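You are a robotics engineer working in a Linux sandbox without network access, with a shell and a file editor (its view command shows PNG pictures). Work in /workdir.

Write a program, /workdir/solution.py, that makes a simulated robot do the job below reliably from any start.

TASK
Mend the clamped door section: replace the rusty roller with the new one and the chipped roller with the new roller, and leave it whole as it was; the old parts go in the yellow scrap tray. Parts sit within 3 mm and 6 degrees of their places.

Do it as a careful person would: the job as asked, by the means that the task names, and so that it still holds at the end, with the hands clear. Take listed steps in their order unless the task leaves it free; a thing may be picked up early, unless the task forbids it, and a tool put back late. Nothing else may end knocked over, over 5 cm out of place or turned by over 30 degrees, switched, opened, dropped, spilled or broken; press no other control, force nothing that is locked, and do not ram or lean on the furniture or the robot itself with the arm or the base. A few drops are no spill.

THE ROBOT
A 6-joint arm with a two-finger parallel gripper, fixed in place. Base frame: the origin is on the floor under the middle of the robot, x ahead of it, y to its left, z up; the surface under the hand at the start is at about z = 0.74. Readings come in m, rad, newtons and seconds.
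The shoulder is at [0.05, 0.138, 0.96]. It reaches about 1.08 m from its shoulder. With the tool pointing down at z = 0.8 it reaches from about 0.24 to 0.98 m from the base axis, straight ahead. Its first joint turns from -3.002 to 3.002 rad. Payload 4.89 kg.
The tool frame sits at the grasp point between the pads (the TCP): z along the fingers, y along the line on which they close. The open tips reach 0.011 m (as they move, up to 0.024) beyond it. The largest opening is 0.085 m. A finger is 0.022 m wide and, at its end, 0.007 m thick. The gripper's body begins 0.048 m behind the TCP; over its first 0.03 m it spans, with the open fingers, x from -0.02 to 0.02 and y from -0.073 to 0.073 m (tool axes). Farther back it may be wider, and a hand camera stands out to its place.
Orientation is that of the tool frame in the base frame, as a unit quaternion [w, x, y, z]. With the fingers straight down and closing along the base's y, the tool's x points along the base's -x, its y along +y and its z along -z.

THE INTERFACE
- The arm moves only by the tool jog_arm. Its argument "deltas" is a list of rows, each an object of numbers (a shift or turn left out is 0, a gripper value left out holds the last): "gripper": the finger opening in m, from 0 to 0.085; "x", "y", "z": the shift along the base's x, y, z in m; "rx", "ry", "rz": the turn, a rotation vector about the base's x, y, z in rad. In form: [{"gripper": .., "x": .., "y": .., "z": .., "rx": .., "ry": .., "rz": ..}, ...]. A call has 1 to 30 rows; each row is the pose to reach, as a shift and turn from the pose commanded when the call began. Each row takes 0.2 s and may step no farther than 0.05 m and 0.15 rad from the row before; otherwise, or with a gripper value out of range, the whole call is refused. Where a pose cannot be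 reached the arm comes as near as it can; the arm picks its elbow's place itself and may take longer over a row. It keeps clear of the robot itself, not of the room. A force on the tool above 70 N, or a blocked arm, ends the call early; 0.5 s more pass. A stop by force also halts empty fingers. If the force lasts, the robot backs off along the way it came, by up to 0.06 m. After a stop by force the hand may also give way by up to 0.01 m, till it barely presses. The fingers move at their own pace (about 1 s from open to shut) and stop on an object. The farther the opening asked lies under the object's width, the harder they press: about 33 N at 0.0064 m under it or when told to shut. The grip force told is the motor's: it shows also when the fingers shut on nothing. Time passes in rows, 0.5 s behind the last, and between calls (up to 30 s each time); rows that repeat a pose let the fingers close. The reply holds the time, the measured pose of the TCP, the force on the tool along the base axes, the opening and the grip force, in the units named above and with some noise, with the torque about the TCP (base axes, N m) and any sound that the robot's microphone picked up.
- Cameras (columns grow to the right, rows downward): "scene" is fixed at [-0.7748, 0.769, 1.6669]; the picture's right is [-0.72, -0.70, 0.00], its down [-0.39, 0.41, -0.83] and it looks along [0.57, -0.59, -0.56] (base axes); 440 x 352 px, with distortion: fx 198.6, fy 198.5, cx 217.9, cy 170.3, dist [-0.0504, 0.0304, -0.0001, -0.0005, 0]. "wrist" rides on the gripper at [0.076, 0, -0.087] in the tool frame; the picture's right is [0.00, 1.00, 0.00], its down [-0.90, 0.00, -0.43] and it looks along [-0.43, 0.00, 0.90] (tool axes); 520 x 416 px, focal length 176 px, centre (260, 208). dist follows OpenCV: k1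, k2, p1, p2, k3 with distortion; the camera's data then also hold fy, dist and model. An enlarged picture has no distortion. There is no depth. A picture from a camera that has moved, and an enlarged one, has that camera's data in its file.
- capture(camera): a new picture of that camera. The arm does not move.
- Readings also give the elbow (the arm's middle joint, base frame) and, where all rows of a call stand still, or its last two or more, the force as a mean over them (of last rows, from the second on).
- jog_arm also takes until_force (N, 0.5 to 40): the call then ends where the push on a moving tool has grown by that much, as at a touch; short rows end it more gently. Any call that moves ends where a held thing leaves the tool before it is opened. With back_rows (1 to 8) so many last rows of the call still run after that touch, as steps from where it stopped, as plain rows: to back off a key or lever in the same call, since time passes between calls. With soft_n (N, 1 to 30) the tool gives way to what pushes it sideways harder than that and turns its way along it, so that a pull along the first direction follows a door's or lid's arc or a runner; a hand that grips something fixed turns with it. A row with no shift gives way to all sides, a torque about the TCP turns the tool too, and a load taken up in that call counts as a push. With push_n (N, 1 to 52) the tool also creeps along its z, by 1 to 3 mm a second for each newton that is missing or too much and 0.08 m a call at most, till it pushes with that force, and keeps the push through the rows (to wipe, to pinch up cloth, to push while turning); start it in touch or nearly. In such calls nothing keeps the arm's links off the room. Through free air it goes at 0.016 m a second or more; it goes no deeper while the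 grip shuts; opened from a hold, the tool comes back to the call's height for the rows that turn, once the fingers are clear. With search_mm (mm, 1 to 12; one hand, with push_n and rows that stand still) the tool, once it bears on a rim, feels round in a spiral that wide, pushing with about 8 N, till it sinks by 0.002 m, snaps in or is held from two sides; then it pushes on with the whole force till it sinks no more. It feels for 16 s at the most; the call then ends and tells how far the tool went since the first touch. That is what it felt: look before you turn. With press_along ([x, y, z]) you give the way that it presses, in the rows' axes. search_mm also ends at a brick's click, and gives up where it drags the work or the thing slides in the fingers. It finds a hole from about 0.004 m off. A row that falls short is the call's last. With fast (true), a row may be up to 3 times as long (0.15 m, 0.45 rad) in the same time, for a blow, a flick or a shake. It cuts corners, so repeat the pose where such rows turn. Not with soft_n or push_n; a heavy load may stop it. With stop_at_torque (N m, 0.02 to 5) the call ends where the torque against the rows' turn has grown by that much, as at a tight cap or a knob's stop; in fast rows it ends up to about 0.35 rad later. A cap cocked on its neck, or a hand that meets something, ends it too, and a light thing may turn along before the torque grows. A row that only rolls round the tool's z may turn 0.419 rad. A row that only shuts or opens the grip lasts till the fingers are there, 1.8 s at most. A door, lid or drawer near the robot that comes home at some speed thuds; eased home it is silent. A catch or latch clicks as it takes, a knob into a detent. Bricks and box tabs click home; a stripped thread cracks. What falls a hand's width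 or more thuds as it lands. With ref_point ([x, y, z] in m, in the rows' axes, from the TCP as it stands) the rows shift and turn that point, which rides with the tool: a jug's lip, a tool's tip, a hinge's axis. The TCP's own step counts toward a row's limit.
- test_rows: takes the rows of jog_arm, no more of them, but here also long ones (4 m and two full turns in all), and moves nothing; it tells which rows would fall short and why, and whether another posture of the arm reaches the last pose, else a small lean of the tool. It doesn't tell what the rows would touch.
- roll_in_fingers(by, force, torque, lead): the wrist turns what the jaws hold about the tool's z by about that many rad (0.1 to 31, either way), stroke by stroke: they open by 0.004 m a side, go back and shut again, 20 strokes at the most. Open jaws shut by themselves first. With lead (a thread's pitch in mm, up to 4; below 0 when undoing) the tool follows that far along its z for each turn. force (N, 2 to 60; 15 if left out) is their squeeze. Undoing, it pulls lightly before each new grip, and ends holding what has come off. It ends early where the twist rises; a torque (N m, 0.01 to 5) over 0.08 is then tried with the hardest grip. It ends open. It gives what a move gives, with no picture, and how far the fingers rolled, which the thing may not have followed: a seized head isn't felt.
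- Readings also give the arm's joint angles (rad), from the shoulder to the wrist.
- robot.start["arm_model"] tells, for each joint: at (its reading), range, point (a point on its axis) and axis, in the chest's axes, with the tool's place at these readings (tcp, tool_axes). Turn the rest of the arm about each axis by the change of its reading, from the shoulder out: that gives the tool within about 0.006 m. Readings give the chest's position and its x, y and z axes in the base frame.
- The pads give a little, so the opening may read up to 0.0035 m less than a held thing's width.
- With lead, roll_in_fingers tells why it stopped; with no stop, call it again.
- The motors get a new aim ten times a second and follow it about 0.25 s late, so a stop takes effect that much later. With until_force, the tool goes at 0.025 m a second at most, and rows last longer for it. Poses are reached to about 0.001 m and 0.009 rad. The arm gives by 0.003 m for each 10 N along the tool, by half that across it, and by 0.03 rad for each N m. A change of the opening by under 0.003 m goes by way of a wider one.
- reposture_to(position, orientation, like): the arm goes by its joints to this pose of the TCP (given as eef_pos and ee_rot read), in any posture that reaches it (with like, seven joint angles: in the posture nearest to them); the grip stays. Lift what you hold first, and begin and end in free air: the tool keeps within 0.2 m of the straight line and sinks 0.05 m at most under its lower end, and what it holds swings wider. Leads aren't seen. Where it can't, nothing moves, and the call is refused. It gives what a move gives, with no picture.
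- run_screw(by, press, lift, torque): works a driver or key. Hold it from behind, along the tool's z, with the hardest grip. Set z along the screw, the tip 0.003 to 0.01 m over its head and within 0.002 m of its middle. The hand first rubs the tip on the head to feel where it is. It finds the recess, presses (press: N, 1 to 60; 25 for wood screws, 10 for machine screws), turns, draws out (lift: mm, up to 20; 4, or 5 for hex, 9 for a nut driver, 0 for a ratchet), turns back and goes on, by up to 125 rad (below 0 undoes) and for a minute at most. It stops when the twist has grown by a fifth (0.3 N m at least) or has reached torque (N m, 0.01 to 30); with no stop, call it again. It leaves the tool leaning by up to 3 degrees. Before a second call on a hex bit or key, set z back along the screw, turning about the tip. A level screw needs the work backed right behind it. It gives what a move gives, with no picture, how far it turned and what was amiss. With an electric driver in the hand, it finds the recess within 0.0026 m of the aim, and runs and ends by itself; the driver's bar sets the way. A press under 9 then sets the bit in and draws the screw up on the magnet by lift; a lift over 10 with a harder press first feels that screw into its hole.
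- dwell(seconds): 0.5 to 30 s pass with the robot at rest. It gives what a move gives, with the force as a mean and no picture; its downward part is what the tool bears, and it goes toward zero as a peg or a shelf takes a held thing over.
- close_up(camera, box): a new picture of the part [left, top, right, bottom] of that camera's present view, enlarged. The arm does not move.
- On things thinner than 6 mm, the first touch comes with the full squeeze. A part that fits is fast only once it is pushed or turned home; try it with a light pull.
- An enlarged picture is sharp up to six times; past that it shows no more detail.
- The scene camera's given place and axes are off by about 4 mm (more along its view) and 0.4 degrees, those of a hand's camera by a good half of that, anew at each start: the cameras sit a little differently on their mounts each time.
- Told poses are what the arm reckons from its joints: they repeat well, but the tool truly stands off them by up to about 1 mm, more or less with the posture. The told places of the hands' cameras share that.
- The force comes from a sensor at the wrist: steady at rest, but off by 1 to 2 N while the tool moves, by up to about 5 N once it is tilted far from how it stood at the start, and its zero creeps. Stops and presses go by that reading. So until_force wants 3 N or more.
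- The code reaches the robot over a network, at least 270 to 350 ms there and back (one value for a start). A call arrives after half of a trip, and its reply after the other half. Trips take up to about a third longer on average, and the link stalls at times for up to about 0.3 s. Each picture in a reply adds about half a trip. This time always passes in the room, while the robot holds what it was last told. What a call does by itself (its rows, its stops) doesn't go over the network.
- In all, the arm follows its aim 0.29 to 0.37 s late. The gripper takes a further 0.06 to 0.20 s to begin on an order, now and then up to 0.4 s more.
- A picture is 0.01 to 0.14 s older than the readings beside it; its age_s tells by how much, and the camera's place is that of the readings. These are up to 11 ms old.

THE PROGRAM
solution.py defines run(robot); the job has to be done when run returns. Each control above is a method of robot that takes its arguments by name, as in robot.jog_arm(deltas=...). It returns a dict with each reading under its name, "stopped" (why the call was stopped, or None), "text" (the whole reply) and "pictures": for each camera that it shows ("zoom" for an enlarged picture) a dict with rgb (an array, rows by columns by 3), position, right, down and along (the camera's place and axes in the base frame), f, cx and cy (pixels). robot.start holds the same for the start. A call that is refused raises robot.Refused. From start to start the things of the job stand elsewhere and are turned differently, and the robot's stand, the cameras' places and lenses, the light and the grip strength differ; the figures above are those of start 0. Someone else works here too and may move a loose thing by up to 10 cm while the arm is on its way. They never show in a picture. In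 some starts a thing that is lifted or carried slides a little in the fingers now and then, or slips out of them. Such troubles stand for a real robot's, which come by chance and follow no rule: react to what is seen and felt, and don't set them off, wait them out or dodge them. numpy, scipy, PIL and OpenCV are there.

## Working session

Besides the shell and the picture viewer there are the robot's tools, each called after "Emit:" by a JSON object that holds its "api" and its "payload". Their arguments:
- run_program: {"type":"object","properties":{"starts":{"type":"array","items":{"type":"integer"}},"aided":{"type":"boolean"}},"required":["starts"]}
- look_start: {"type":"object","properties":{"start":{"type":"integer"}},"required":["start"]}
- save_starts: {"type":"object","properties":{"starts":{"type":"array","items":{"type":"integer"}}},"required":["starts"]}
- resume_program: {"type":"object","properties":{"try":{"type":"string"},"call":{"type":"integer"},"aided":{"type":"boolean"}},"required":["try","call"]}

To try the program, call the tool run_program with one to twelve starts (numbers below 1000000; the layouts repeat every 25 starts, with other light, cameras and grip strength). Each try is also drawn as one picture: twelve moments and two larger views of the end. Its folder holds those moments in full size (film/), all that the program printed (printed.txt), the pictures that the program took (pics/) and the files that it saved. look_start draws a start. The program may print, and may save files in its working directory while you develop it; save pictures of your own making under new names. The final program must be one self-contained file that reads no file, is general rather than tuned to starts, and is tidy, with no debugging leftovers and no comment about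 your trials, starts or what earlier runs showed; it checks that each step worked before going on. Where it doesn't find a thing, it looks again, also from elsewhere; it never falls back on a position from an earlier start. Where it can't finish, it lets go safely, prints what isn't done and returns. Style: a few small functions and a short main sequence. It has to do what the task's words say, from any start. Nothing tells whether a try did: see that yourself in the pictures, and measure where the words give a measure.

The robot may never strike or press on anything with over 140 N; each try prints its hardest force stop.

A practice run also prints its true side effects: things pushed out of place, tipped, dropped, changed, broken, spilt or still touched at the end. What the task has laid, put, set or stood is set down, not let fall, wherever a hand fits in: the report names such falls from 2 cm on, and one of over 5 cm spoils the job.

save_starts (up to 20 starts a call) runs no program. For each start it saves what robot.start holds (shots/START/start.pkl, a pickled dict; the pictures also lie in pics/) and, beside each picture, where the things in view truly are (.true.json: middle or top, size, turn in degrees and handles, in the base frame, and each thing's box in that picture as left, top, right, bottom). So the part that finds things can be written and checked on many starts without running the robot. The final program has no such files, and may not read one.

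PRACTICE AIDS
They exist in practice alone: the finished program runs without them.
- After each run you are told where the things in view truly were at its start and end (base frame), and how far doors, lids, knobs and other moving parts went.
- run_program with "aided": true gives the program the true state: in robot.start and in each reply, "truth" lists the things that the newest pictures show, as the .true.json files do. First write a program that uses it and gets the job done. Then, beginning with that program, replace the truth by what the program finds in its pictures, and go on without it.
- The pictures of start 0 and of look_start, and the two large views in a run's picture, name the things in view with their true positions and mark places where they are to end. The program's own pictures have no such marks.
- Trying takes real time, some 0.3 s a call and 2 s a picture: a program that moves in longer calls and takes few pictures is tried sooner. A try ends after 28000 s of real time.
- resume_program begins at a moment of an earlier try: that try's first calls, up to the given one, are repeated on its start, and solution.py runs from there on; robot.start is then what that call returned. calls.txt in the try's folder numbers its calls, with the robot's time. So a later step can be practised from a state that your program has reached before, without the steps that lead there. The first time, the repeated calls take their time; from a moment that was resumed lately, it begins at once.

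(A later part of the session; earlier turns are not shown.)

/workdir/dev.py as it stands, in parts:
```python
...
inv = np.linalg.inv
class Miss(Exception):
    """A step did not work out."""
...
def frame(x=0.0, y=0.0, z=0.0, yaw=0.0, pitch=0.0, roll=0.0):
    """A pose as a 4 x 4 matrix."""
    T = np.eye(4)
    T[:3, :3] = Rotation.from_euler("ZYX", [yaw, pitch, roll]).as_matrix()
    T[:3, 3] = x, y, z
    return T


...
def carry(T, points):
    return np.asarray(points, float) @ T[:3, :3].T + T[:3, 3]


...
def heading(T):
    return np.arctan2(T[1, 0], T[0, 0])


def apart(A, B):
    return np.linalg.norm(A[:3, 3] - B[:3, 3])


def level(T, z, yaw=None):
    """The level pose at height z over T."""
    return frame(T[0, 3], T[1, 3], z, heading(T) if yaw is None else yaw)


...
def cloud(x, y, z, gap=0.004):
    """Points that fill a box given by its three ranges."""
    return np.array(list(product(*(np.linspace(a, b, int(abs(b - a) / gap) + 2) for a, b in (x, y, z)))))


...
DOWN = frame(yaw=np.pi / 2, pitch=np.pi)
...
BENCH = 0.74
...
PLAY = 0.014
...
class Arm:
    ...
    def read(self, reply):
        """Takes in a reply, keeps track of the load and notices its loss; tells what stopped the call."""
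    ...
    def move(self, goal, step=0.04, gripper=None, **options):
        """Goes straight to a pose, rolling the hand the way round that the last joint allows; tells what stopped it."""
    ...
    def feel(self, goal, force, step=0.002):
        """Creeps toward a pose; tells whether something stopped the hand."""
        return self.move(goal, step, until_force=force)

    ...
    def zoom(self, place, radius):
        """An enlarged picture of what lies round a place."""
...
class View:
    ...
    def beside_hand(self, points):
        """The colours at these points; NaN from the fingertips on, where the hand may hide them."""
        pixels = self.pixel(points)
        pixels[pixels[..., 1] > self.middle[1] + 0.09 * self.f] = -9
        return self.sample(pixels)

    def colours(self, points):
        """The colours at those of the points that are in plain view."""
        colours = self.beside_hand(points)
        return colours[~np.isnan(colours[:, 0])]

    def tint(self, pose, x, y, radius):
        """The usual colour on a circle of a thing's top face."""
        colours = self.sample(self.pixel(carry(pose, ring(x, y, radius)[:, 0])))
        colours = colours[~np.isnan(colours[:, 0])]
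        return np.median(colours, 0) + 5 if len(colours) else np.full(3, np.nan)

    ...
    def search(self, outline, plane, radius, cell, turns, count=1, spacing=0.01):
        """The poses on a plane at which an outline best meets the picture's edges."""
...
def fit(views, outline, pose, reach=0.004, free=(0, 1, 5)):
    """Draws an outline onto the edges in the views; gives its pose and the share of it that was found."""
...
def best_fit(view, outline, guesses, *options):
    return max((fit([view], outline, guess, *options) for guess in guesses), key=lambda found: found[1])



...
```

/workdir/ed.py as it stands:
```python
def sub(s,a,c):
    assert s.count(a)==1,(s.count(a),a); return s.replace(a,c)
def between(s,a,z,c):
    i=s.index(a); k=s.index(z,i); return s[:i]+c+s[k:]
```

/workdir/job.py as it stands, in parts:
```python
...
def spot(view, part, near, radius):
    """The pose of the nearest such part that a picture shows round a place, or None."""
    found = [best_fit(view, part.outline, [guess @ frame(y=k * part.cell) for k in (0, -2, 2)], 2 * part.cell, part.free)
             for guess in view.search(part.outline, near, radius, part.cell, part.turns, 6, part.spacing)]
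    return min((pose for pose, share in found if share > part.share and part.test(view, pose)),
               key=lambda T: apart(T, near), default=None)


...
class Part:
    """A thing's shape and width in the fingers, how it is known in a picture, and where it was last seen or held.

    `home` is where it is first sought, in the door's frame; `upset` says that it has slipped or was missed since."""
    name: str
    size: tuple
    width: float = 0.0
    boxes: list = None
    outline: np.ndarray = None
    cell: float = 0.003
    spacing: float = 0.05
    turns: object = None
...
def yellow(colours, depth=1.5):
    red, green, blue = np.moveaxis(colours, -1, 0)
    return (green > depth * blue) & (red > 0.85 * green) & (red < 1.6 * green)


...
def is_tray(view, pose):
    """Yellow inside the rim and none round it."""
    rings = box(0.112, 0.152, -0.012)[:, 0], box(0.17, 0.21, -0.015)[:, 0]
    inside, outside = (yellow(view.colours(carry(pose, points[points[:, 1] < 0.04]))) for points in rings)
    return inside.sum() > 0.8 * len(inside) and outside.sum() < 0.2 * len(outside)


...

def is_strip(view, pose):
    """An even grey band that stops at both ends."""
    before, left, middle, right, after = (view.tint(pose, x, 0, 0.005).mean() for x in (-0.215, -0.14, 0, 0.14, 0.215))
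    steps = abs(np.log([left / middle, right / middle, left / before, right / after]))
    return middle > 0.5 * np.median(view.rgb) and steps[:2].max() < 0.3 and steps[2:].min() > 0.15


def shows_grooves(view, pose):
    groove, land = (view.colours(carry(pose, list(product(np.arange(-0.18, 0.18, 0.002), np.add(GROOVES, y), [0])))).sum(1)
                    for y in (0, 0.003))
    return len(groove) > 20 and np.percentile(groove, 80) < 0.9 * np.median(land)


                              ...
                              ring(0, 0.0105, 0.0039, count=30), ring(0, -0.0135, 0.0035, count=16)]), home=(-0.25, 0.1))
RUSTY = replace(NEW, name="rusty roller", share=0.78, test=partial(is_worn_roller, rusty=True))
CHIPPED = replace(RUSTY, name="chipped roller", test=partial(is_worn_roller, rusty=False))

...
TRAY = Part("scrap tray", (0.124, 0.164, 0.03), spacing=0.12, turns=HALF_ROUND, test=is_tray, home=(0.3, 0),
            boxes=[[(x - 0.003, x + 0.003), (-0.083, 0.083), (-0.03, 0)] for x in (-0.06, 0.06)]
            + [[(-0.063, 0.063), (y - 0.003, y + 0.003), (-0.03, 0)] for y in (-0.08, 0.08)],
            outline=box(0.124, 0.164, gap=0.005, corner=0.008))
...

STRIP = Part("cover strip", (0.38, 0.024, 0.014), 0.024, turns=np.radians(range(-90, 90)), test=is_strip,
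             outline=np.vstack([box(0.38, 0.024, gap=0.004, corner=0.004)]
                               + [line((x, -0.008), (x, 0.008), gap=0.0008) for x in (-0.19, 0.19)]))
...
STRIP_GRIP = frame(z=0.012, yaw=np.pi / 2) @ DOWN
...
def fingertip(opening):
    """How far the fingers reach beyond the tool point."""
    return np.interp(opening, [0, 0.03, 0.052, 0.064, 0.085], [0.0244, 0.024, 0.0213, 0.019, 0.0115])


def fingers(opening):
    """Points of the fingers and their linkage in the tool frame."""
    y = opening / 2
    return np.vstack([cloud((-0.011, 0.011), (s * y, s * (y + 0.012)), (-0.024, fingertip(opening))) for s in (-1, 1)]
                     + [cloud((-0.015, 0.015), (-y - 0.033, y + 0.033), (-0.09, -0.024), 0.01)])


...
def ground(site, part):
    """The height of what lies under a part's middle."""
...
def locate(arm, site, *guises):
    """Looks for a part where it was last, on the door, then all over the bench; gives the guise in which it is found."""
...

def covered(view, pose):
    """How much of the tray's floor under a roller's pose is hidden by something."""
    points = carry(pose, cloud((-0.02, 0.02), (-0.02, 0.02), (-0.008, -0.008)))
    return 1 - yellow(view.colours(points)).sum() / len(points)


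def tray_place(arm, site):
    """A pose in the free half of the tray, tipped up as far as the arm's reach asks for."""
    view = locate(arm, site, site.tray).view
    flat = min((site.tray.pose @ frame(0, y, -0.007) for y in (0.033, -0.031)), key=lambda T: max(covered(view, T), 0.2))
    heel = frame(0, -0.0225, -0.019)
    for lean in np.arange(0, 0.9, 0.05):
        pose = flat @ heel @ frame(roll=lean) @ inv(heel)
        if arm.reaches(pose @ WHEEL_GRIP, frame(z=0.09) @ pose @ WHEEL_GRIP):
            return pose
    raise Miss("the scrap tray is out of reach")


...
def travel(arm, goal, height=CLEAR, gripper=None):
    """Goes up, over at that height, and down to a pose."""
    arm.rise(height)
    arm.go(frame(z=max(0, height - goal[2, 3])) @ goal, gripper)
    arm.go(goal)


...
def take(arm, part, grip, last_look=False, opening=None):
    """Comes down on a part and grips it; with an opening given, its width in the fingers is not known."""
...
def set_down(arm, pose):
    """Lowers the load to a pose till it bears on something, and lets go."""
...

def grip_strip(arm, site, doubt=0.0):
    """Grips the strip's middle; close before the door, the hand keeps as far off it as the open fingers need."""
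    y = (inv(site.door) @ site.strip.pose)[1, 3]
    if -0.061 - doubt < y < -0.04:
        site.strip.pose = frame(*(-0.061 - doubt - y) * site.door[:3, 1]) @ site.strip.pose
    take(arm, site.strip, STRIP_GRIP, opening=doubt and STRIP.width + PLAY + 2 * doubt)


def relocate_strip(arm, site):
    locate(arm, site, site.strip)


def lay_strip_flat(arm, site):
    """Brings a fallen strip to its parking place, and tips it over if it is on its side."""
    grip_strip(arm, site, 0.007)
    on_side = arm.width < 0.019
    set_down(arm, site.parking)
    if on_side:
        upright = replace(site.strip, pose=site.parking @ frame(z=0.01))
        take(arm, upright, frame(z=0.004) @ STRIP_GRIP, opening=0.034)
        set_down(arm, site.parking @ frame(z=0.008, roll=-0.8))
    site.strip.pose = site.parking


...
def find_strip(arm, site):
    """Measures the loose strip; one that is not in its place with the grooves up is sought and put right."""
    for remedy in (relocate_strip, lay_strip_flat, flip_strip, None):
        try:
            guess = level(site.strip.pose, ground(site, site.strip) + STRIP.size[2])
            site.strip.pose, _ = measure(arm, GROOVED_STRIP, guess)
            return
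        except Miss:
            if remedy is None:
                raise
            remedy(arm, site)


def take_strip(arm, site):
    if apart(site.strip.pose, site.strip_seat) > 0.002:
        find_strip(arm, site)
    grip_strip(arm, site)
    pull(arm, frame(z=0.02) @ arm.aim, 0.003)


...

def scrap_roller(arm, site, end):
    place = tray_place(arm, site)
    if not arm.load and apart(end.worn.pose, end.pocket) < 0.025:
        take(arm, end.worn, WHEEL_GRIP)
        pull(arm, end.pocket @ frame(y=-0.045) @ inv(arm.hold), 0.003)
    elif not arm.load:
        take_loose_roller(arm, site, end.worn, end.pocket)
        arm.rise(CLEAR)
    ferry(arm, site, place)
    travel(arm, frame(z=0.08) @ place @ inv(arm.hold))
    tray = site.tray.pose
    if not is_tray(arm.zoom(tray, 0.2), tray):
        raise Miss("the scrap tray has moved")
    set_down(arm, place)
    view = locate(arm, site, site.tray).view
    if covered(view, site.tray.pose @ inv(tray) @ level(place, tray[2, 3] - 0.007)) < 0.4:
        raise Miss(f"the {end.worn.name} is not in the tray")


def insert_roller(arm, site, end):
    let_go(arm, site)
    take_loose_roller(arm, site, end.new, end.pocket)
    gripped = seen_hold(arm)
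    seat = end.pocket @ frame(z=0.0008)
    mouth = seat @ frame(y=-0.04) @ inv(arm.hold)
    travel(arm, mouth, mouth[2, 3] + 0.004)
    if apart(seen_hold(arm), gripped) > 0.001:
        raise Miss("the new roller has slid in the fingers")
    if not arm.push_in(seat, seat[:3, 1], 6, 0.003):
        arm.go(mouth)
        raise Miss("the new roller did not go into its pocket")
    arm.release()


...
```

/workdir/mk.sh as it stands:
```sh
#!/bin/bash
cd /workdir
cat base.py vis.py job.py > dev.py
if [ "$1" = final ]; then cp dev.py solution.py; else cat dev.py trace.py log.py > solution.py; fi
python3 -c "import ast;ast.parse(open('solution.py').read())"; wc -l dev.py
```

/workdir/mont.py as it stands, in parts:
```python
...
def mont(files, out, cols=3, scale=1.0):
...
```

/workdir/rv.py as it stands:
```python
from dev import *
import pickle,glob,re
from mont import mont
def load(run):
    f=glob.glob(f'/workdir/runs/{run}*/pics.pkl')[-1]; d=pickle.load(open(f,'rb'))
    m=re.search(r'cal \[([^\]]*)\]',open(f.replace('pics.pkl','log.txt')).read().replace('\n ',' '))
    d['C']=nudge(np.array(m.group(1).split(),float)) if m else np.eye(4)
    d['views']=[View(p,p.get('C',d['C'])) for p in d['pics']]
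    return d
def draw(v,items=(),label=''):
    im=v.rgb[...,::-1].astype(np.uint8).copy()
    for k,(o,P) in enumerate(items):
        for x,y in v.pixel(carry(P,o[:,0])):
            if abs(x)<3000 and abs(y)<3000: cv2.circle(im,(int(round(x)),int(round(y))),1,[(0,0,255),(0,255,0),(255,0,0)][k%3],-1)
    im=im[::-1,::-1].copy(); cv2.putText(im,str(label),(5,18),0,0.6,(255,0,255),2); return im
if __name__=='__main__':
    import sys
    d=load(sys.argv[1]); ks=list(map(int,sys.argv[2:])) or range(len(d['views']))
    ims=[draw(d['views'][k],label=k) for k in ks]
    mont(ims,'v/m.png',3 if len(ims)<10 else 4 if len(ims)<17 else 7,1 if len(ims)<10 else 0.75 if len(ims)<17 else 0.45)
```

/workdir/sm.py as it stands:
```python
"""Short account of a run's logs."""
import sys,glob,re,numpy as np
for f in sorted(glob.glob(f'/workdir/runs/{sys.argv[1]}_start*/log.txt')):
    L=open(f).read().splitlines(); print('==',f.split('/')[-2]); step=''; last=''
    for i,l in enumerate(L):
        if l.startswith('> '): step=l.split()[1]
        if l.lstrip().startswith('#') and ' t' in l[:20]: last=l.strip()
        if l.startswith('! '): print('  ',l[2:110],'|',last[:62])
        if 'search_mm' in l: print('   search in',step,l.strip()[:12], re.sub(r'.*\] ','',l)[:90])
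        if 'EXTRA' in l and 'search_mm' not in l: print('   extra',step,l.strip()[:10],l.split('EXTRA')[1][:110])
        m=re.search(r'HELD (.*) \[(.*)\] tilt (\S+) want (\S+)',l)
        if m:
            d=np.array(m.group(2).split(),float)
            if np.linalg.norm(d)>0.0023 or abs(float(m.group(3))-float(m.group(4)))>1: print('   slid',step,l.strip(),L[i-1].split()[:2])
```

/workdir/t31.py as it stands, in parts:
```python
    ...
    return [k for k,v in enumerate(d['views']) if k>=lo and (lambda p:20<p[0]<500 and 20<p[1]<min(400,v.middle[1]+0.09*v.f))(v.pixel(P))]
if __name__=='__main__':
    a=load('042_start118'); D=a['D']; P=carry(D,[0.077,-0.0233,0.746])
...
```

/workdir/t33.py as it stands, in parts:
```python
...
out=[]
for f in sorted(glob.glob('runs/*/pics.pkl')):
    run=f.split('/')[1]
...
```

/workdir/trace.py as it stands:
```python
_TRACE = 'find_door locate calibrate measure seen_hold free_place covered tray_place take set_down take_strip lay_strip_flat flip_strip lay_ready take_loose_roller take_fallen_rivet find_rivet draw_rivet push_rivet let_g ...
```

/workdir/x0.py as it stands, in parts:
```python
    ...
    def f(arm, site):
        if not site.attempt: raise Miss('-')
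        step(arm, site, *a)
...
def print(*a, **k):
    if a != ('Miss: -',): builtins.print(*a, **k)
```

View /workdir/v/m.png

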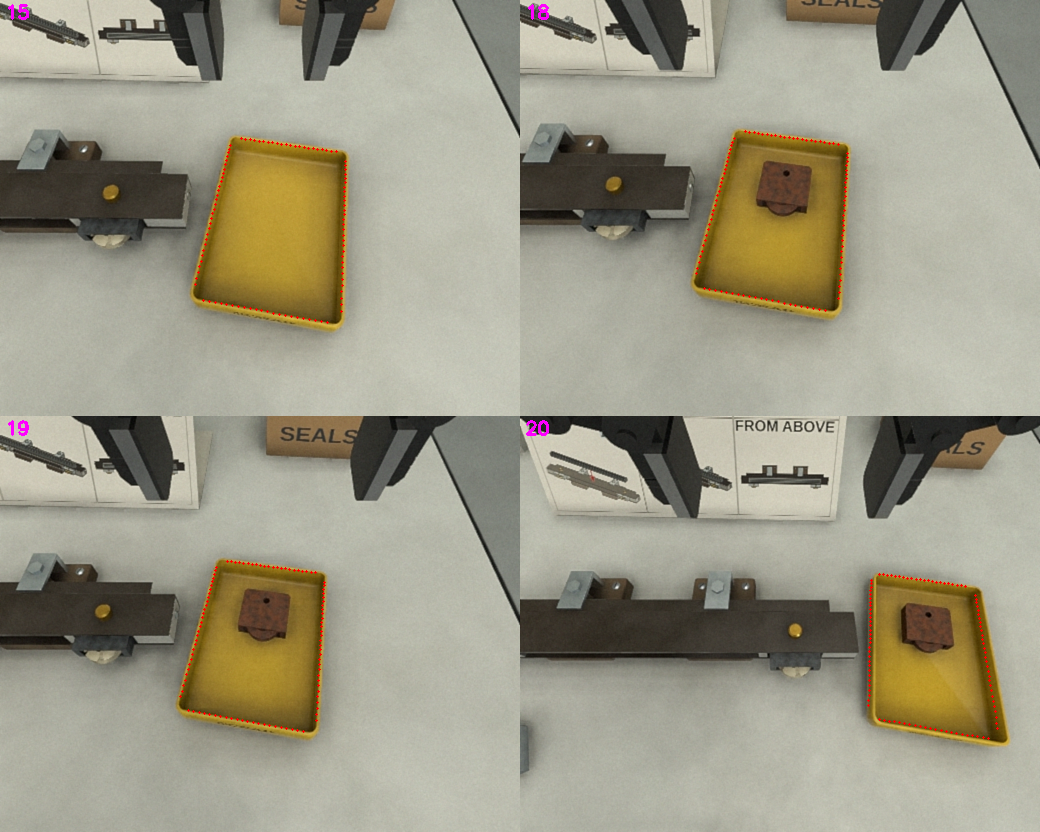

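```bash
cd /workdir && python3 - <<'E'
from ed import *
s=open('job.py').read()
s=sub(s,'''    """An even grey band that stops at both ends."""''','''    """An even grey band that is seen to end."""''')
s=sub(s,"steps[2:].min() > 0.15","steps[2:].max() > 0.15")
s=between(s,"def grip_strip(","def lay_strip_flat(",'''def grip_strip(arm, site, doubt=0.0):
    take(arm, site.strip, STRIP_GRIP, opening=doubt and STRIP.width + PLAY + 2 * doubt)


def hemmed_in(site):
    """Whether the strip lies so close before the door that no finger fits in between."""
    return -0.08 < (inv(site.door) @ site.strip.pose)[1, 3] < -0.022


def relocate_strip(arm, site):
    """Looks for the strip; from close before the door it is drawn away under the shut fingers."""
    locate(arm, site, site.strip)
    if hemmed_in(site):
        x, y, _ = (inv(site.door) @ site.strip.pose)[:3, 3]
        tool = level(site.door @ frame(x, min(y, -0.038)), BENCH + fingertip(0)) @ DOWN
        travel(arm, frame(z=0.04) @ tool, gripper=0)
        arm.feel(frame(z=0.005) @ tool, 4)
        arm.move(frame(*(-0.1 - y) * site.door[:3, 1]) @ arm.aim, 0.004, push_n=6)
        locate(arm, site, site.strip)


''')
s=sub(s,'''        try:
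            guess = level(site.strip.pose, ground(site, site.strip) + STRIP.size[2])
''','''        try:
            if hemmed_in(site):
                raise Miss("the cover strip lies too close to the door")
            guess = level(site.strip.pose, ground(site, site.strip) + STRIP.size[2])
''')
s=between(s,"def scrap_roller(","    if not arm.load and apart(end.worn.pose",'''def scrap_roller(arm, site, end):
    def scrapped():
        tray = locate(arm, site, site.tray)
        return covered(tray.view, tray.pose @ frame(z=-0.007), 0.05, 0.07) > 0.07 + 0.18 * site.ends.index(end)

    # One that has fallen into the tray is taken out and set down anew, unless there is no getting hold of it.
    if site.attempt > 4 and not arm.load and scrapped():
        return
    place = tray_place(arm, site)
''')
s=between(s,"    tray = site.tray.pose\n    if not is_tray","def insert_roller",'''    if not is_tray(arm.zoom(site.tray.pose, 0.2), site.tray.pose):
        raise Miss("the scrap tray has moved")
    set_down(arm, place)
    end.worn.upset = True
    if not scrapped():
        raise Miss(f"the {end.worn.name} is not in the tray")


''')
s=between(s,"def covered(","def tray_place",'''def covered(view, pose, x=0.02, y=0.02):
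    """How much of the tray's floor round a roller's pose is hidden by something."""
    points = carry(pose, cloud((-x, x), (-y, y), (-0.008, -0.008)))
    return 1 - yellow(view.colours(points)).sum() / len(points)


''')
s=sub(s,"`upset` says that it has slipped or was missed since.","`upset` says that it may have moved since.")
open('job.py','w').write(s)
E
./mk.sh; cat > t49.py <<'E'
"""Tray cover against the true number of rollers in it; false strips."""
from t31 import *
from multiprocessing import Pool
def one(f):
    run=f.split('/')[1]; out=[]; bad=[]; n=0
    try: d=load(run)
    except Exception: return [],[],0
    for k,(p,v) in enumerate(zip(d['pics'],d['views'])):
        if not 1.05<v.camera[2,3]<1.2 or p.get('load') or v.f<300 or not p.get('truth'): continue
        tr=[t for t in p['truth'] if t['name']=='yellow scrap tray']
        if tr:
            c=tr[0].get('top',tr[0].get('centre')); near=frame(*c[:2],0.77,heading(d['D']))
            if np.linalg.norm(np.cross(p['T'][:3,2],near[:3,3]-p['T'][:3,3]))<0.04:
                T=spot(v,TRAY,near,0.03)
                if T is not None:
                    m=sum(t['name'] in('rusty roller','chipped roller') and np.hypot(*np.subtract(t['centre'][:2],c[:2]))<0.07 for t in p['truth'])
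                    out.append((m,covered(v,T@frame(z=-0.007),0.05,0.07)))
        if k%5==0 and k<90:
            st=[t for t in p['truth'] if t['name']=='cover strip']; n+=1
            for z in (0.754,0.806):
                T=spot(v,STRIP,level(p['T'],z,heading(d['D'])),0.22)
                if T is not None and not any(np.hypot(*(T[:2,3]-t['centre'][:2]))<0.06 for t in st): bad.append((run,k,z,np.round((inv(d['D'])@T)[:2,3],3),draw(v,[(STRIP.outline,T)],k)))
    return out,bad,n
if __name__=='__main__':
    R=Pool(4).map(one,[f for f in sorted(glob.glob('runs/*/pics.pkl')) if int(f[5:8])>=27 and int(f[5:8])!=38])
    A=np.array(sum((r[0] for r in R),[]))
    for m in (0,1,2): print(m,(A[:,0]==m).sum(),np.round(np.percentile(A[A[:,0]==m,1],[0,5,50,95,100]),3))
    B=sum((r[1] for r in R),[]); print(len(B),sum(r[2] for r in R))
    for b in B[:12]: print(b[:4])
    if B: mont([b[4] for b in B[:12]],'v/m.png',4,0.7)
E
time python3 t49.py 2>&1 | grep -v -i "warn\|ret = "
```

```text
1181 dev.py
0 43 [0. 0. 0. 0. 0.]
1 110 [0.124 0.159 0.168 0.182 0.189]
2 33 [0.311 0.337 0.357 0.376 0.377]
64 334
('027_start149', 35, 0.754, array([ 0.071, -0.039]))
('028_start158', 40, 0.754, array([-0.19 , -0.037]))
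('028_start158', 40, 0.806, array([-0.154, -0.065]))
('028_start162', 20, 0.754, array([-0.185, -0.037]))
('028_start162', 40, 0.754, array([ 0.151, -0.016]))
('028_start165', 30, 0.754, array([0.416, 0.012]))
('029_start163', 35, 0.806, array([0.03 , 0.046]))
('029_start164', 35, 0.754, array([-0.186, -0.04 ]))
('030_start163', 80, 0.754, array([ 0.044, -0.03 ]))
('030_start163', 80, 0.806, array([0.022, 0.045]))
('030_start164', 10, 0.806, array([-0.022, -0.041]))
('030_start164', 20, 0.754, array([-0.197, -0.022]))
real	9m9.104s
user	17m36.342s
sys	0m17.871s
```

```bash
cd /workdir && cat > t50.py <<'E'
"""Candidates for the strip with their features."""
import os; os.environ['OMP_NUM_THREADS']='1'; os.environ['OPENBLAS_NUM_THREADS']='1'
from t31 import *
from multiprocessing import Pool
cv2.setNumThreads(1)
def one(f):
    run=f.split('/')[1]; out=[]; seen={}; n=0
    try: d=load(run)
    except Exception: return []
    for k,(p,v) in enumerate(zip(d['pics'],d['views'])):
        if not 1.1<v.camera[2,3]<1.16 or p.get('load') or v.f<250 or not p.get('truth'): continue
        st=[t for t in p['truth'] if t['name']=='cover strip']
        near=st and np.hypot(*(p['T'][:2,3]-st[0]['centre'][:2]))<0.2
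        key=(tuple(st[0]['centre']),np.hypot(*(p['T'][:2,3]-st[0]['centre'][:2]))<0.04) if near else None
        if near and seen.get(key,0)>=1 or (not near and (k%7 or n>=2)): continue
        seen[key]=seen.get(key,0)+1; n+=not near
        for z in ([0.754 if st[0]['centre'][2]<0.78 else 0.806] if near else (0.754,0.806)):
            plane=level(p['T'],z,heading(d['D'])); part=STRIP
            for g in v.search(part.outline,plane,0.22,part.cell,part.turns,4,part.spacing):
                T,s=best_fit(v,part.outline,[g@frame(y=j*part.cell) for j in (0,-2,2)],0.006)
                if s<0.5: continue
                true=any(np.hypot(*(T[:2,3]-t['centre'][:2]))<0.02 for t in st)
                if not true and any(np.hypot(*(T[:2,3]-t['centre'][:2]))<0.05 for t in st): continue
                x,y=np.meshgrid(np.arange(-0.25,0.2501,0.002),np.arange(-0.03,0.0301,0.002))
                img=v.beside_hand(carry(T,np.dstack([x,y,0*x])))
                b,l,m,r,a=(v.tint(T, x, 0, 0.005).mean() for x in (-0.215, -0.14, 0, 0.14, 0.215))
                out.append(dict(run=run,k=k,z=z,true=true,s=s,img=img,med=np.median(v.rgb),t=(b,l,m,r,a),at=(inv(d['D'])@T)[:2,3],close=key and key[1],tilt=st and st[0]['tilt']))
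    return out
if __name__=='__main__':
    R=sum(Pool(4).map(one,[f for f in sorted(glob.glob('runs/*/pics.pkl')) if int(f[5:8])>=20 and int(f[5:8])!=38],1),[])
    pickle.dump(R,open('strips.pkl','wb')); print(len(R),sum(r['true'] for r in R))
E
time timeout 570 python3 t50.py 2>&1 | grep -v -i "warn\|ret = "
```

```text
1629 274
real	6m12.122s
user	11m58.:00s
sys	0m14.262s
```

```bash
cd /workdir && cat > t51.py <<'E'
import pickle,numpy as np,warnings; warnings.simplefilter('ignore')
R=pickle.load(open('strips.pkl','rb')); np.set_printoptions(precision=2,suppress=True,linewidth=150)
T=np.array([r['true'] for r in R]); C=np.array([bool(r['close']) for r in R]); s=np.array([r['s'] for r in R]); t=np.array([r['t'] for r in R]); med=np.array([r['med'] for r in R])
b,l,m,r_,a=t.T; even=np.maximum(abs(np.log(l/m)),abs(np.log(r_/m))); e1,e2=abs(np.log(l/b)),abs(np.log(r_/a))
X=np.arange(-0.25,0.2501,0.002); Y=np.arange(-0.03,0.0301,0.002)
def feat(r):
    L=np.log(r['img']+20); band=np.nanmedian(L[abs(Y)<0.0065],0); ins=abs(X)<0.185
    mid=np.nanmedian(band[ins],0); dev=np.linalg.norm(band[ins]-mid,axis=1)
    c=np.exp(mid)-20
    ends=[np.linalg.norm(np.nanmedian(band[(sg*X>0.176)&(sg*X<0.186)],0)-np.nanmedian(band[(sg*X>0.194)&(sg*X<0.204)],0)) for sg in(-1,1)]
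    sides=[np.linalg.norm(np.nanmedian(L[abs(Y-sg*0.024)<0.003][:,ins],(0,1))-mid) for sg in (-1,1)]
    return [np.nanpercentile(dev,85),c.max()/c.min(),min(ends),max(ends),min(sides),max(sides),c.mean()/r['med']]
F=np.array([feat(r) for r in R]); 
print('share dev85 grey endmin endmax sidemin sidemax bright'); G=np.c_[s,F]
print(np.nanpercentile(G[T&C],[0,2,50,98,100],axis=0)); print(np.nanpercentile(G[~T],[0,10,50,90,100],axis=0))
def rep(n,ok): print(n,'true close %d/%d far %d/%d false %d'%((ok&T&C).sum(),(T&C).sum(),(ok&T&~C).sum(),(T&~C).sum(),(ok&~T).sum()))
base=(m>0.5*med)&(even<0.3)
rep('old',base&(s>0.55)&(np.minimum(e1,e2)>0.15)); rep('max',base&(s>0.55)&(np.maximum(e1,e2)>0.15))
for sh in (0.55,0.7,0.8,0.85):
    rep('max share %.2f'%sh,base&(s>sh)&(np.maximum(e1,e2)>0.15))
    for dv in (0.25,0.35): rep('  dev %.2f'%dv,(s>sh)&(F[:,0]<dv)&(F[:,6]>0.5)&(F[:,2]>0.08))
pickle.dump((G,T,C,[(r['run'],r['k'],np.round(r['at'],3),r['tilt']) for r in R]),open('/tmp/sf.pkl','wb'))
E
python3 t51.py
```

```text
share dev85 grey endmin endmax sidemin sidemax bright
[[0.67 0.06 1.01 0.06 0.08 0.01 0.26 0.33]
 [0.69 0.08 1.03 0.15 0.4  0.04 0.28 0.67]
 [0.86 0.13 1.08 1.15 1.33 0.82 1.1  0.75]
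 [0.98 0.27 1.15 1.34 1.46 1.27 1.37 0.81]
 [0.99 0.69 1.4  1.38 1.48 1.31 1.47 0.83]]
[[ 0.5   0.04  1.01  0.    0.    0.    0.01  0.16]
 [ 0.53  0.14  1.04  0.01  0.02  0.01  0.43  0.39]
 [ 0.64  0.46  1.11  0.04  0.12  0.13  0.95  0.59]
 [ 0.75  1.01  1.34  0.57  0.98  0.81  1.28  0.87]
 [ 0.99  2.03 10.3   2.5   2.81  2.05  2.29  1.2 ]]
old true close 150/153 far 81/121 false 10
max true close 151/153 far 82/121 false 35
max share 0.55 true close 151/153 far 82/121 false 35
  dev 0.25 true close 148/153 far 102/121 false 39
  dev 0.35 true close 150/153 far 104/121 false 50
max share 0.70 true close 145/153 far 76/121 false 11
  dev 0.25 true close 142/153 far 95/121 false 12
  dev 0.35 true close 144/153 far 97/121 false 16
max share 0.80 true close 117/153 far 72/121 false 0
  dev 0.25 true close 114/153 far 88/121 false 2
  dev 0.35 true close 116/153 far 90/121 false 3
max share 0.85 true close 83/153 far 70/121 false 0
  dev 0.25 true close 80/153 far 81/121 false 1
  dev 0.35 true close 82/153 far 83/121 false 1
```

```bash
cd /workdir && cat >> t51.py <<'E'
print()
for e in (0.12,0.2,0.3):
    for dv in (0.3,0.45,9): rep('end %.2f dev %.2f'%(e,dv),(s>0.6)&(F[:,0]<dv)&(F[:,6]>0.5)&(F[:,2]>e)&(F[:,1]<1.25))
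old=base&(s>0.55)&(np.minimum(e1,e2)>0.15)
rep('old or sure',old|(base&(s>0.8)&(np.maximum(e1,e2)>0.15)))
for i in np.nonzero(T&C&((F[:,2]<0.45)|~old|(F[:,0]>0.3)))[0]: print(R[i]['run'],R[i]['k'],R[i]['at'],R[i]['tilt'],G[i],old[i])
print()
for i in np.nonzero(~T&((s>0.6)&(F[:,0]<0.45)&(F[:,6]>0.5)&(F[:,2]>0.2)&(F[:,1]<1.25)))[0]: print(R[i]['run'],R[i]['k'],R[i]['z'],R[i]['at'],G[i],old[i])
E
python3 t51.py | tail -n +26
```

```text
end 0.12 dev 0.30 true close 148/153 far 103/121 false 27
end 0.12 dev 0.45 true close 149/153 far 103/121 false 37
end 0.12 dev 9.00 true close 150/153 far 103/121 false 90
end 0.20 dev 0.30 true close 138/153 far 100/121 false 24
end 0.20 dev 0.45 true close 139/153 far 100/121 false 28
end 0.20 dev 9.00 true close 140/153 far 100/121 false 68
end 0.30 dev 0.30 true close 132/153 far 91/121 false 18
end 0.30 dev 0.45 true close 133/153 far 91/121 false 20
end 0.30 dev 9.00 true close 134/153 far 91/121 false 53
old or sure true close 151/153 far 82/121 false 10
020_start137 44 [ 0.   -0.23] 0 [0.96 0.11 1.04 0.43 0.46 0.3  0.35 0.77] True
020_start143 41 [-0.   -0.23] 0 [0.98 0.1  1.05 0.42 0.43 0.28 0.32 0.79] True
020_start144 9 [ 0.   -0.15] 180 [0.89 0.1  1.13 0.37 0.38 0.25 0.28 0.8 ] True
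020_start144 50 [ 0.   -0.25] 180 [0.97 0.13 1.13 0.39 0.48 0.28 0.29 0.8 ] True
020_start144 63 [ 0.   -0.25] 180 [0.86 0.14 1.13 0.43 0.48 0.27 0.29 0.8 ] True
020_start144 70 [ 0.   -0.25] 180 [0.98 0.13 1.13 0.4  0.47 0.28 0.29 0.8 ] True
022_start142 11 [-0.01 -0.23] 180 [0.89 0.15 1.08 0.38 0.41 0.27 0.3  0.8 ] True
022_start142 15 [-0.   -0.23] 180 [0.94 0.14 1.08 0.38 0.42 0.26 0.3  0.8 ] True
023_start138 39 [ 0.   -0.07] 90 [0.8  0.11 1.14 0.38 0.48 0.13 0.44 0.76] True
023_start138 43 [-0.01 -0.2 ] 90 [0.78 0.09 1.14 0.19 0.47 0.21 0.36 0.8 ] True
023_start138 52 [-0.   -0.22] 90 [0.77 0.11 1.15 0.17 0.48 0.22 0.38 0.8 ] True
023_start138 56 [-0.   -0.21] 90 [0.82 0.1  1.14 0.2  0.53 0.28 0.3  0.81] True
023_start138 65 [-0.01 -0.22] 90 [0.86 0.1  1.15 0.26 0.49 0.26 0.36 0.8 ] True
023_start138 78 [-0.   -0.22] 90 [0.69 0.11 1.15 0.15 0.5  0.22 0.38 0.8 ] True
023_start138 82 [ 0.   -0.21] 90 [0.77 0.09 1.14 0.24 0.52 0.29 0.32 0.8 ] True
023_start138 91 [-0.01 -0.22] 90 [0.82 0.09 1.14 0.21 0.5  0.24 0.37 0.8 ] True
023_start138 165 [-0.01 -0.21] 90 [0.79 0.08 1.14 0.45 0.49 0.29 0.3  0.8 ] True
023_start142 14 [0.   0.02] 14 [0.85 0.13 1.08 1.07 1.35 0.05 1.19 0.77] False
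023_start142 28 [ 0.   -0.07] 90 [0.76 0.22 1.08 0.38 0.42 0.11 0.28 0.78] True
023_start142 32 [-0.01 -0.2 ] 90 [0.82 0.16 1.08 0.17 0.48 0.18 0.32 0.81] True
023_start142 41 [ 0.01 -0.23] 90 [0.67 0.17 1.07 0.41 0.46 0.25 0.3  0.8 ] True
023_start142 45 [-0.01 -0.2 ] 90 [0.81 0.16 1.08 0.18 0.47 0.18 0.32 0.81] True
023_start142 54 [-0.   -0.22] 90 [0.73 0.17 1.07 0.18 0.49 0.2  0.3  0.81] True
023_start142 58 [ 0.  -0.2] 90 [0.76 0.16 1.08 0.17 0.49 0.19 0.32 0.81] True
023_start142 71 [-0.   -0.21] 90 [0.69 0.17 1.08 0.24 0.51 0.24 0.26 0.81] True
023_start142 106 [ 0.01 -0.22] 90 [0.73 0.17 1.07 0.44 0.46 0.2  0.31 0.8 ] True
023_start142 119 [-0.   -0.22] 90 [0.72 0.15 1.08 0.19 0.49 0.23 0.33 0.79] True
023_start142 171 [ 0.   -0.23] 90 [0.68 0.17 1.07 0.39 0.46 0.28 0.29 0.8 ] True
024_start142 14 [ 0.   -0.06] 90 [0.86 0.2  1.08 0.41 0.43 0.33 0.38 0.77] True
024_start142 47 [ 0.   -0.06] 0 [0.97 0.18 1.08 0.45 0.5  0.12 0.43 0.73] True
025_start138 14 [-0.01 -0.07] 90 [0.84 0.12 1.14 0.21 0.47 0.12 0.4  0.77] True
025_start138 28 [-0.01 -0.08] 180 [0.97 0.18 1.15 0.44 0.44 0.12 0.33 0.79] True
025_start142 14 [-0.   -0.06] 90 [0.75 0.18 1.07 0.11 0.5  0.22 0.31 0.75] True
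025_start142 43 [ 0.   -0.07] 180 [0.98 0.11 1.08 0.4  0.41 0.04 0.33 0.74] True
026_start138 35 [ 0.   -0.09] 90 [0.72 0.09 1.15 0.19 0.35 0.14 0.29 0.76] True
026_start138 50 [ 0.   -0.09] 0 [0.95 0.09 1.15 0.38 0.44 0.18 0.36 0.76] True
026_start146 14 [-0.   -0.09] 180 [0.98 0.16 1.06 0.39 0.44 0.14 0.35 0.77] True
027_start151 2 [-0.01 -0.02] 0 [0.85 0.35 1.4  0.06 0.08 1.08 1.47 0.33] False
028_start155 1 [-0.01  0.01] 0 [0.85 0.13 1.18 0.12 1.36 1.1  1.19 0.77] True
028_start157 12 [-0.   -0.19] 90 [0.69 0.12 1.05 0.2  0.45 0.26 0.29 0.77] True
028_start161 55 [-0.01 -0.24] 0 [0.87 0.16 1.06 0.41 0.46 0.04 0.47 0.8 ] True
028_start161 64 [-0.01 -0.22] 0 [0.84 0.21 1.06 0.38 0.4  0.01 0.36 0.82] True
028_start161 82 [-0.01 -0.24] 0 [0.95 0.37 1.07 0.42 0.61 0.08 0.42 0.83] True
033_start169 25 [-0.   -0.24] 0 [0.97 0.12 1.01 0.42 0.44 0.22 0.4  0.76] True
033_start170 26 [-0.   -0.24] 0 [0.98 0.12 1.02 0.42 0.43 0.17 0.37 0.83] True
036_start176 13 [-0.   -0.06] 180 [0.97 0.16 1.08 0.4  0.45 0.15 0.39 0.74] True
040_start101 26 [ 0.   -0.23] 0 [0.89 0.69 1.06 0.39 0.45 0.28 0.32 0.78] False
040_start105 28 [-0.   -0.23] 0 [0.96 0.07 1.09 0.43 0.44 0.31 0.36 0.77] True

020_start138 8 0.806 [ 0.21 -0.34] [0.67 0.13 1.16 0.6  0.6  0.   0.86 0.62] False
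020_start144 63 0.754 [ 0.06 -0.36] [0.74 0.32 1.09 0.22 0.22 0.3  0.62 0.73] False
021_start141 21 0.754 [-0.08 -0.04] [0.61 0.06 1.14 0.88 0.88 0.09 1.04 1.05] False
027_start150 35 0.806 [-0.14  0.11] [0.75 0.08 1.07 0.25 0.25 0.12 0.18 0.96] False
027_start152 8 0.806 [ 0.19 -0.34] [0.66 0.17 1.11 0.39 0.39 0.02 0.87 0.62] False
028_start161 8 0.806 [ 0.17 -0.34] [0.67 0.24 1.05 0.5  0.5  0.   0.83 0.65] False
028_start161 18 0.754 [ 0.11 -0.35] [0.72 0.17 1.04 0.55 0.55 0.01 0.83 0.68] False
028_start161 82 0.754 [ 0.16 -0.35] [0.62 0.1  1.04 0.46 0.46 0.03 0.84 0.65] False
032_start161 18 0.754 [ 0.11 -0.35] [0.71 0.18 1.04 0.56 0.56 0.02 0.83 0.68] False
032_start186 18 0.754 [ 0.1  -0.35] [0.67 0.16 1.04 0.52 0.52 0.04 0.84 0.66] False
032_start186 18 0.754 [ 0.08 -0.35] [0.65 0.18 1.04 0.31 0.31 0.   0.84 0.65] False
033_start169 34 0.754 [-0.04 -0.02] [0.8  0.13 1.04 0.21 1.01 0.52 0.93 0.68] True
034_start174 21 0.754 [ 0.1  -0.36] [0.75 0.21 1.15 0.25 0.25 0.4  0.43 0.88] False
034_start174 21 0.806 [ 0.12 -0.35] [0.78 0.2  1.15 0.25 0.25 0.42 0.47 0.87] False
036_start176 28 0.806 [-0.13 -0.04] [0.68 0.24 1.12 0.25 0.25 0.49 0.91 0.7 ] False
036_start176 35 0.806 [-0.07 -0.03] [0.61 0.05 1.11 0.75 0.75 0.13 1.08 1.02] False
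037_start175 49 0.754 [ 0.05 -0.02] [0.7  0.07 1.05 0.8  0.8  0.61 0.78 0.62] False
037_start175 49 0.806 [-0.07 -0.04] [0.62 0.33 1.06 0.9  0.9  0.25 1.1  0.83] False
037_start176 49 0.806 [-0.13 -0.04] [0.64 0.43 1.12 0.25 0.25 0.49 0.93 0.69] False
037_start177 18 0.754 [ 0.12 -0.35] [0.64 0.15 1.07 0.32 0.32 0.   0.87 0.63] False
043_start118 28 0.806 [-0.18 -0.05] [0.67 0.44 1.11 0.55 0.55 0.27 0.8  0.84] False
044_start112 14 0.754 [ 0.05 -0.02] [0.75 0.13 1.06 0.62 0.62 0.55 0.92 0.67] False
044_start112 21 0.754 [ 0.05 -0.02] [0.89 0.12 1.06 0.66 0.66 0.56 0.9  0.67] False
044_start118 19 0.754 [ 0.04 -0.03] [0.65 0.06 1.08 0.5  0.5  0.25 1.71 0.84] False
044_start118 42 0.806 [-0.09 -0.05] [0.64 0.23 1.07 0.57 0.57 0.29 1.3  0.85] False
044_start119 70 0.754 [-0.07 -0.03] [0.67 0.28 1.07 0.21 0.21 0.25 1.08 0.89] False
045_start186 8 0.806 [ 0.14 -0.34] [0.62 0.26 1.04 0.37 0.37 0.   0.84 0.63] False
045_start186 18 0.754 [ 0.1  -0.36] [0.67 0.17 1.04 0.51 0.51 0.04 0.84 0.66] False
```

```bash
cd /workdir && python3 - <<'E'
from ed import *
s=open('job.py').read()
s=between(s,"def is_strip(","def shows_grooves",'''def is_strip(view, pose):
    """An even grey band that is seen to stop at both ends, or at one if its outline is very clear."""
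    before, left, middle, right, after = (view.tint(pose, x, 0, 0.005).mean() for x in (-0.215, -0.14, 0, 0.14, 0.215))
    even = middle > 0.5 * np.median(view.rgb) and all(abs(np.log([left / middle, right / middle])) < 0.3)
    ends = np.sum(abs(np.log([left / before, right / after])) > 0.15)
    return even and (ends == 2 or ends == 1 and fit([view], STRIP.outline, pose, 0.001)[1] > 0.8)


''')
open('job.py','w').write(s)
s=open('trace.py').read().replace("take_strip ","take_strip relocate_strip take_standing_rivet "); open('trace.py','w').write(s)
E
./mk.sh
```

```text
1182 dev.py
```

Emit:
{"api": "run_program", "payload": {"starts": [203,207,209], "aided": true}}

```text
start 203: the program ran to its end; ended at 649 s after 290 calls; force stops 0; side effects: none; picture: runs/046_start203/film.png
truly, at the start (base frame, m): new roller middle [0.537, 0.772, 0.749], turned -79.0 degrees; new roller middle [0.436, 0.483, 0.749], turned 179.0 degrees; cover strip middle [0.605, 0.576, 0.799], turned -45.0 degrees; rusty roller middle [0.48, 0.686, 0.777], turned -45.0 degrees; chipped roller middle [0.714, 0.452, 0.777], turned -45.0 degrees; yellow scrap tray top [0.763, 0.297, 0.744], turned -17.0 degrees
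truly, at the end (base frame, m): new roller middle [0.48, 0.686, 0.777], turned -45.0 degrees; new roller middle [0.714, 0.453, 0.777], turned -45.0 degrees; cover strip middle [0.605, 0.576, 0.799], turned -45.0 degrees; rusty roller middle [0.772, 0.328, 0.753], turned -18.0 degrees; chipped roller middle [0.753, 0.267, 0.753], turned -17.0 degrees; yellow scrap tray top [0.763, 0.297, 0.744], turned -17.0 degrees; new roller wheel middle [0.471, 0.677, 0.777], turned to -4.0 degrees (shut 0.0, open 360.0); end block middle [0.29, 0.92, 0.752], turned -42.0 degrees; leaflet middle [0.824, 0.809, 0.875], turned -52.0 degrees; grease tub middle [0.481, 1.032, 0.775], turned -33.0 degrees; new roller wheel middle [0.704, 0.443, 0.777], turned to 25.7 degrees (shut 0.0, open 360.0); axle cap middle [0.308, 0.986, 0.747], turned -45.0 degrees
truly, parts that move: chipped roller wheel turns from 0 (shut) to 360 (open) degrees: 0 at the start, 0 to 0 on the way, 0 at the end; rusty roller wheel turns from 0 (shut) to 360 (open) degrees: 0 at the start, 0 to 0 on the way, 0 at the end; new roller wheel turns from 0 (shut) to 360 (open) degrees: 0 at the start, 0 to 0 on the way, 0 at the end; new roller wheel turns from 0 (shut) to 360 (open) degrees: 0 at the start, 0 to 0 on the way, 0 at the end; new roller wheel turns from 0 (shut) to 360 (open) degrees: 0 at the start, -4 to 25.9 on the way, -4 at the end; new roller wheel turns from 0 (shut) to 360 (open) degrees: -3.7 at the start, -3.7 to -3.7 on the way, -3.7 at the end; new roller wheel turns from 0 (shut) to 360 (open) degrees: -4 at the start, -4 to -4 on the way, -4 at the end; new roller wheel turns from 0 (shut) to 360 (open) degrees: 25.9 at the start, 25.9 to 25.9 on the way, 25.9 at the end
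Miss: the new roller slipped out of the fingers
The door section is mended.

start 207: the program ran to its end; ended at 611 s after 274 calls; force stops 0; side effects: none; picture: runs/046_start207/film.png
truly, at the start (base frame, m): new roller middle [0.637, 0.699, 0.749], turned 26.0 degrees; new roller middle [0.573, 0.448, 0.749], turned -21.0 degrees; cover strip middle [0.746, 0.435, 0.799], turned -45.0 degrees; rusty roller middle [0.622, 0.544, 0.777], turned -45.0 degrees; chipped roller middle [0.855, 0.311, 0.777], turned -45.0 degrees; yellow scrap tray top [0.964, 0.204, 0.744], turned -54.0 degrees; new roller wheel middle [0.568, 0.436, 0.749], turned to 0.0 degrees (shut 0.0, open 360.0); chipped roller wheel middle [0.846, 0.301, 0.777], turned to 0.0 degrees (shut 0.0, open 360.0)
truly, at the end (base frame, m): new roller middle [0.622, 0.544, 0.777], turned -45.0 degrees; new roller middle [0.856, 0.311, 0.777], turned -45.0 degrees; cover strip middle [0.746, 0.435, 0.799], turned -45.0 degrees; rusty roller middle [0.989, 0.222, 0.753], turned -54.0 degrees; chipped roller middle [0.94, 0.186, 0.753], turned -54.0 degrees; yellow scrap tray top [0.964, 0.204, 0.744], turned -54.0 degrees; new roller wheel middle [0.613, 0.534, 0.777], turned to -2.7 degrees (shut 0.0, open 360.0); leaflet middle [0.961, 0.618, 0.875], turned -46.0 degrees; end block middle [0.432, 0.779, 0.752], turned -42.0 degrees; grease tub middle [0.622, 0.891, 0.775], turned -33.0 degrees; new roller wheel middle [0.846, 0.301, 0.777], turned to -0.0 degrees (shut 0.0, open 360.0); axle cap middle [0.449, 0.845, 0.747], turned -45.0 degrees
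truly, parts that move: new roller wheel turns from 0 (shut) to 360 (open) degrees: 0 at the start, -2.8 to 0 on the way, -2.7 at the end; chipped roller wheel turns from 0 (shut) to 360 (open) degrees: 0 at the start, 0 to 0 on the way, 0 at the end; rusty roller wheel turns from 0 (shut) to 360 (open) degrees: 0 at the start, 0 to 0 on the way, 0 at the end; new roller wheel turns from 0 (shut) to 360 (open) degrees: 0 at the start, 0 to 0 on the way, 0 at the end; new roller wheel turns from 0 (shut) to 360 (open) degrees: 0 at the start, 0 to 0 on the way, 0 at the end; new roller wheel turns from 0 (shut) to 360 (open) degrees: -2.6 at the start, -2.6 to -2.6 on the way, -2.6 at the end; new roller wheel turns from 0 (shut) to 360 (open) degrees: -2.8 at the start, -2.8 to -2.8 on the way, -2.8 at the end; new roller wheel turns from 0 (shut) to 360 (open) degrees: -2.8 at the start, -2.8 to -2.8 on the way, -2.8 at the end
Miss: the cover strip slipped out of the fingers
Miss: the new roller is not where it was
The door section is mended.

start 209: the program ran to its end; ended at 837 s after 384 calls; force stops 0; side effects: none; picture: runs/046_start209/film.png
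truly, at the start (base frame, m): new roller middle [0.4, 0.931, 0.749], turned -40.0 degrees; new roller middle [0.484, 0.788, 0.749], turned 47.0 degrees; cover strip middle [0.605, 0.576, 0.799], turned -45.0 degrees; rusty roller middle [0.48, 0.686, 0.777], turned -45.0 degrees; chipped roller middle [0.714, 0.452, 0.777], turned -45.0 degrees; yellow scrap tray top [0.849, 0.288, 0.744], turned -65.0 degrees
truly, at the end (base frame, m): new roller middle [0.714, 0.452, 0.777], turned -45.0 degrees; new roller middle [0.481, 0.686, 0.777], turned 135.0 degrees; cover strip middle [0.605, 0.576, 0.799], turned -45.0 degrees; rusty roller middle [0.88, 0.301, 0.753], turned 115.0 degrees; chipped roller middle [0.822, 0.274, 0.753], turned -65.0 degrees; yellow scrap tray top [0.849, 0.288, 0.744], turned -65.0 degrees; new roller wheel middle [0.472, 0.676, 0.777], turned to 39.1 degrees (shut 0.0, open 360.0); end block middle [0.29, 0.92, 0.752], turned -42.0 degrees; leaflet middle [0.83, 0.759, 0.875], turned -48.0 degrees; grease tub middle [0.481, 1.032, 0.775], turned -33.0 degrees; new roller wheel middle [0.705, 0.443, 0.777], turned to -2.0 degrees (shut 0.0, open 360.0); axle cap middle [0.308, 0.986, 0.747], turned -45.0 degrees
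truly, parts that move: chipped roller wheel turns from 0 (shut) to 360 (open) degrees: 0 at the start, 0 to 0 on the way, 0 at the end; rusty roller wheel turns from 0 (shut) to 360 (open) degrees: 0 at the start, -1.7 to 0 on the way, -1.7 at the end; new roller wheel turns from 0 (shut) to 360 (open) degrees: 0 at the start, -2.1 to 48.4 on the way, -2 at the end; new roller wheel turns from 0 (shut) to 360 (open) degrees: 0 at the start, 0 to 0 on the way, 0 at the end; new roller wheel turns from 0 (shut) to 360 (open) degrees: 0 at the start, 0 to 0 on the way, 0 at the end; new roller wheel turns from 0 (shut) to 360 (open) degrees: 47.8 at the start, 47.8 to 47.8 on the way, 47.8 at the end; new roller wheel turns from 0 (shut) to 360 (open) degrees: 47.8 at the start, 47.8 to 47.8 on the way, 47.8 at the end; new roller wheel turns from 0 (shut) to 360 (open) degrees: 47.9 at the start, 47.9 to 47.9 on the way, 47.9 at the end
Miss: the rusty roller slipped out of the fingers
Miss: the rusty roller slipped out of the fingers
Miss: the new roller slipped out of the fingers
Miss: the new roller slipped out of the fingers
The door section is mended.
```

```bash
cd /workdir && python3 sm.py 046 | cut -c1-150; cat > t35.py <<'E'
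from t31 import *
a=load('046_start209'); ims=[]; seen=set()
for k,(p,v) in enumerate(zip(a['pics'],a['views'])):
    for t in p['truth'] or []:
        if t['name']=='new roller' and v.f>700 and np.linalg.norm(np.array(t['centre'])-p['T'][:3,3])<0.08:
            key=(t['tilt']>90,bool(p['load']),t['centre'][2]>0.77)
            if key in seen: continue
            seen.add(key); print(k,t['tilt'],p['load'],np.round(carry(inv(a['D']),t['centre']),3)); ims.append(draw(v,label='%d tilt %d'%(k,t['tilt'])))
mont(ims[:6],'v/m.png',3,0.9)
E
python3 t35.py
```

```text
== 046_start203
   insert_roller Miss('the new roller slipped out of the fingers') | #213 t476 jog 7 (0.1646 -0.0735 0.7957 y-0.2) lean0 F(-1.3 -0.
== 046_start207
   slid park_strip HELD cover strip [ 0.0003 -0.0083 -0.025 ] tilt 0 want 0 ['#29', 'pic9']
   park_strip Miss('the cover strip slipped out of the fingers') | #30 t63 jog 22 until_force=3 (-0.0003 -0.2298 0.7912 y89.9) le
   insert_roller Miss('the new roller is not where it was') | #94 t214 jog 3 (-0.2500 0.1059 0.8009 y70.1) lean8 F(-0.5 -0.5
== 046_start209
   scrap_roller Miss('the rusty roller slipped out of the fingers') | #56 t131 jog 6 (-0.1653 -0.1520 0.8515 y0.0) lean1 F(-0.0 1.0 
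   scrap_roller Miss('the rusty roller slipped out of the fingers') | #78 t178 jog 5 (-0.2402 -0.1549 0.7905 y0.1) lean0 F(0.3 0.6 0
   slid scrap_roller HELD rusty roller [ 0.0002  0.0001 -0.0052] tilt 177 want 0 ['#102', 'pic21']
   slid scrap_roller HELD rusty roller [-0.0007 -0.     -0.0006] tilt 180 want 0 ['#122', 'pic24']
   slid scrap_roller HELD rusty roller [-0.0007  0.0001 -0.0011] tilt 180 want 0 ['#126', 'pic25']
   insert_roller Miss('the new roller slipped out of the fingers') | #151 t329 jog 15 (-0.1686 -0.1295 0.8520 y-58.5) lean7 F(0.1 1
   slid insert_roller HELD new roller [ 0.0059 -0.0006  0.017 ] tilt 90 want 0 ['#173', 'pic34']
   slid insert_roller HELD new roller [-0.0062 -0.0016  0.0153] tilt 136 want 46 ['#198', 'pic38']
   slid insert_roller HELD new roller [-0.0001 -0.0009 -0.0005] tilt 180 want 0 ['#220', 'pic41']
   slid insert_roller HELD new roller [ 0.0001 -0.0008 -0.0005] tilt 180 want 0 ['#234', 'pic44']
   slid insert_roller HELD new roller [-0.0002 -0.0004  0.0006] tilt 179 want 0 ['#238', 'pic45']
   insert_roller Miss('the new roller slipped out of the fingers') | #308 t667 jog 5 (-0.3956 0.1013 0.8520 y4.5) lean26 F(-0.1 0.4
   slid insert_roller HELD new roller [-0.0011  0.0006 -0.0004] tilt 4 want 0 ['#328', 'pic58']
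30 0 None [-0.236  0.064  0.749]
43 180 None [-0.12  -0.111  0.749]
```

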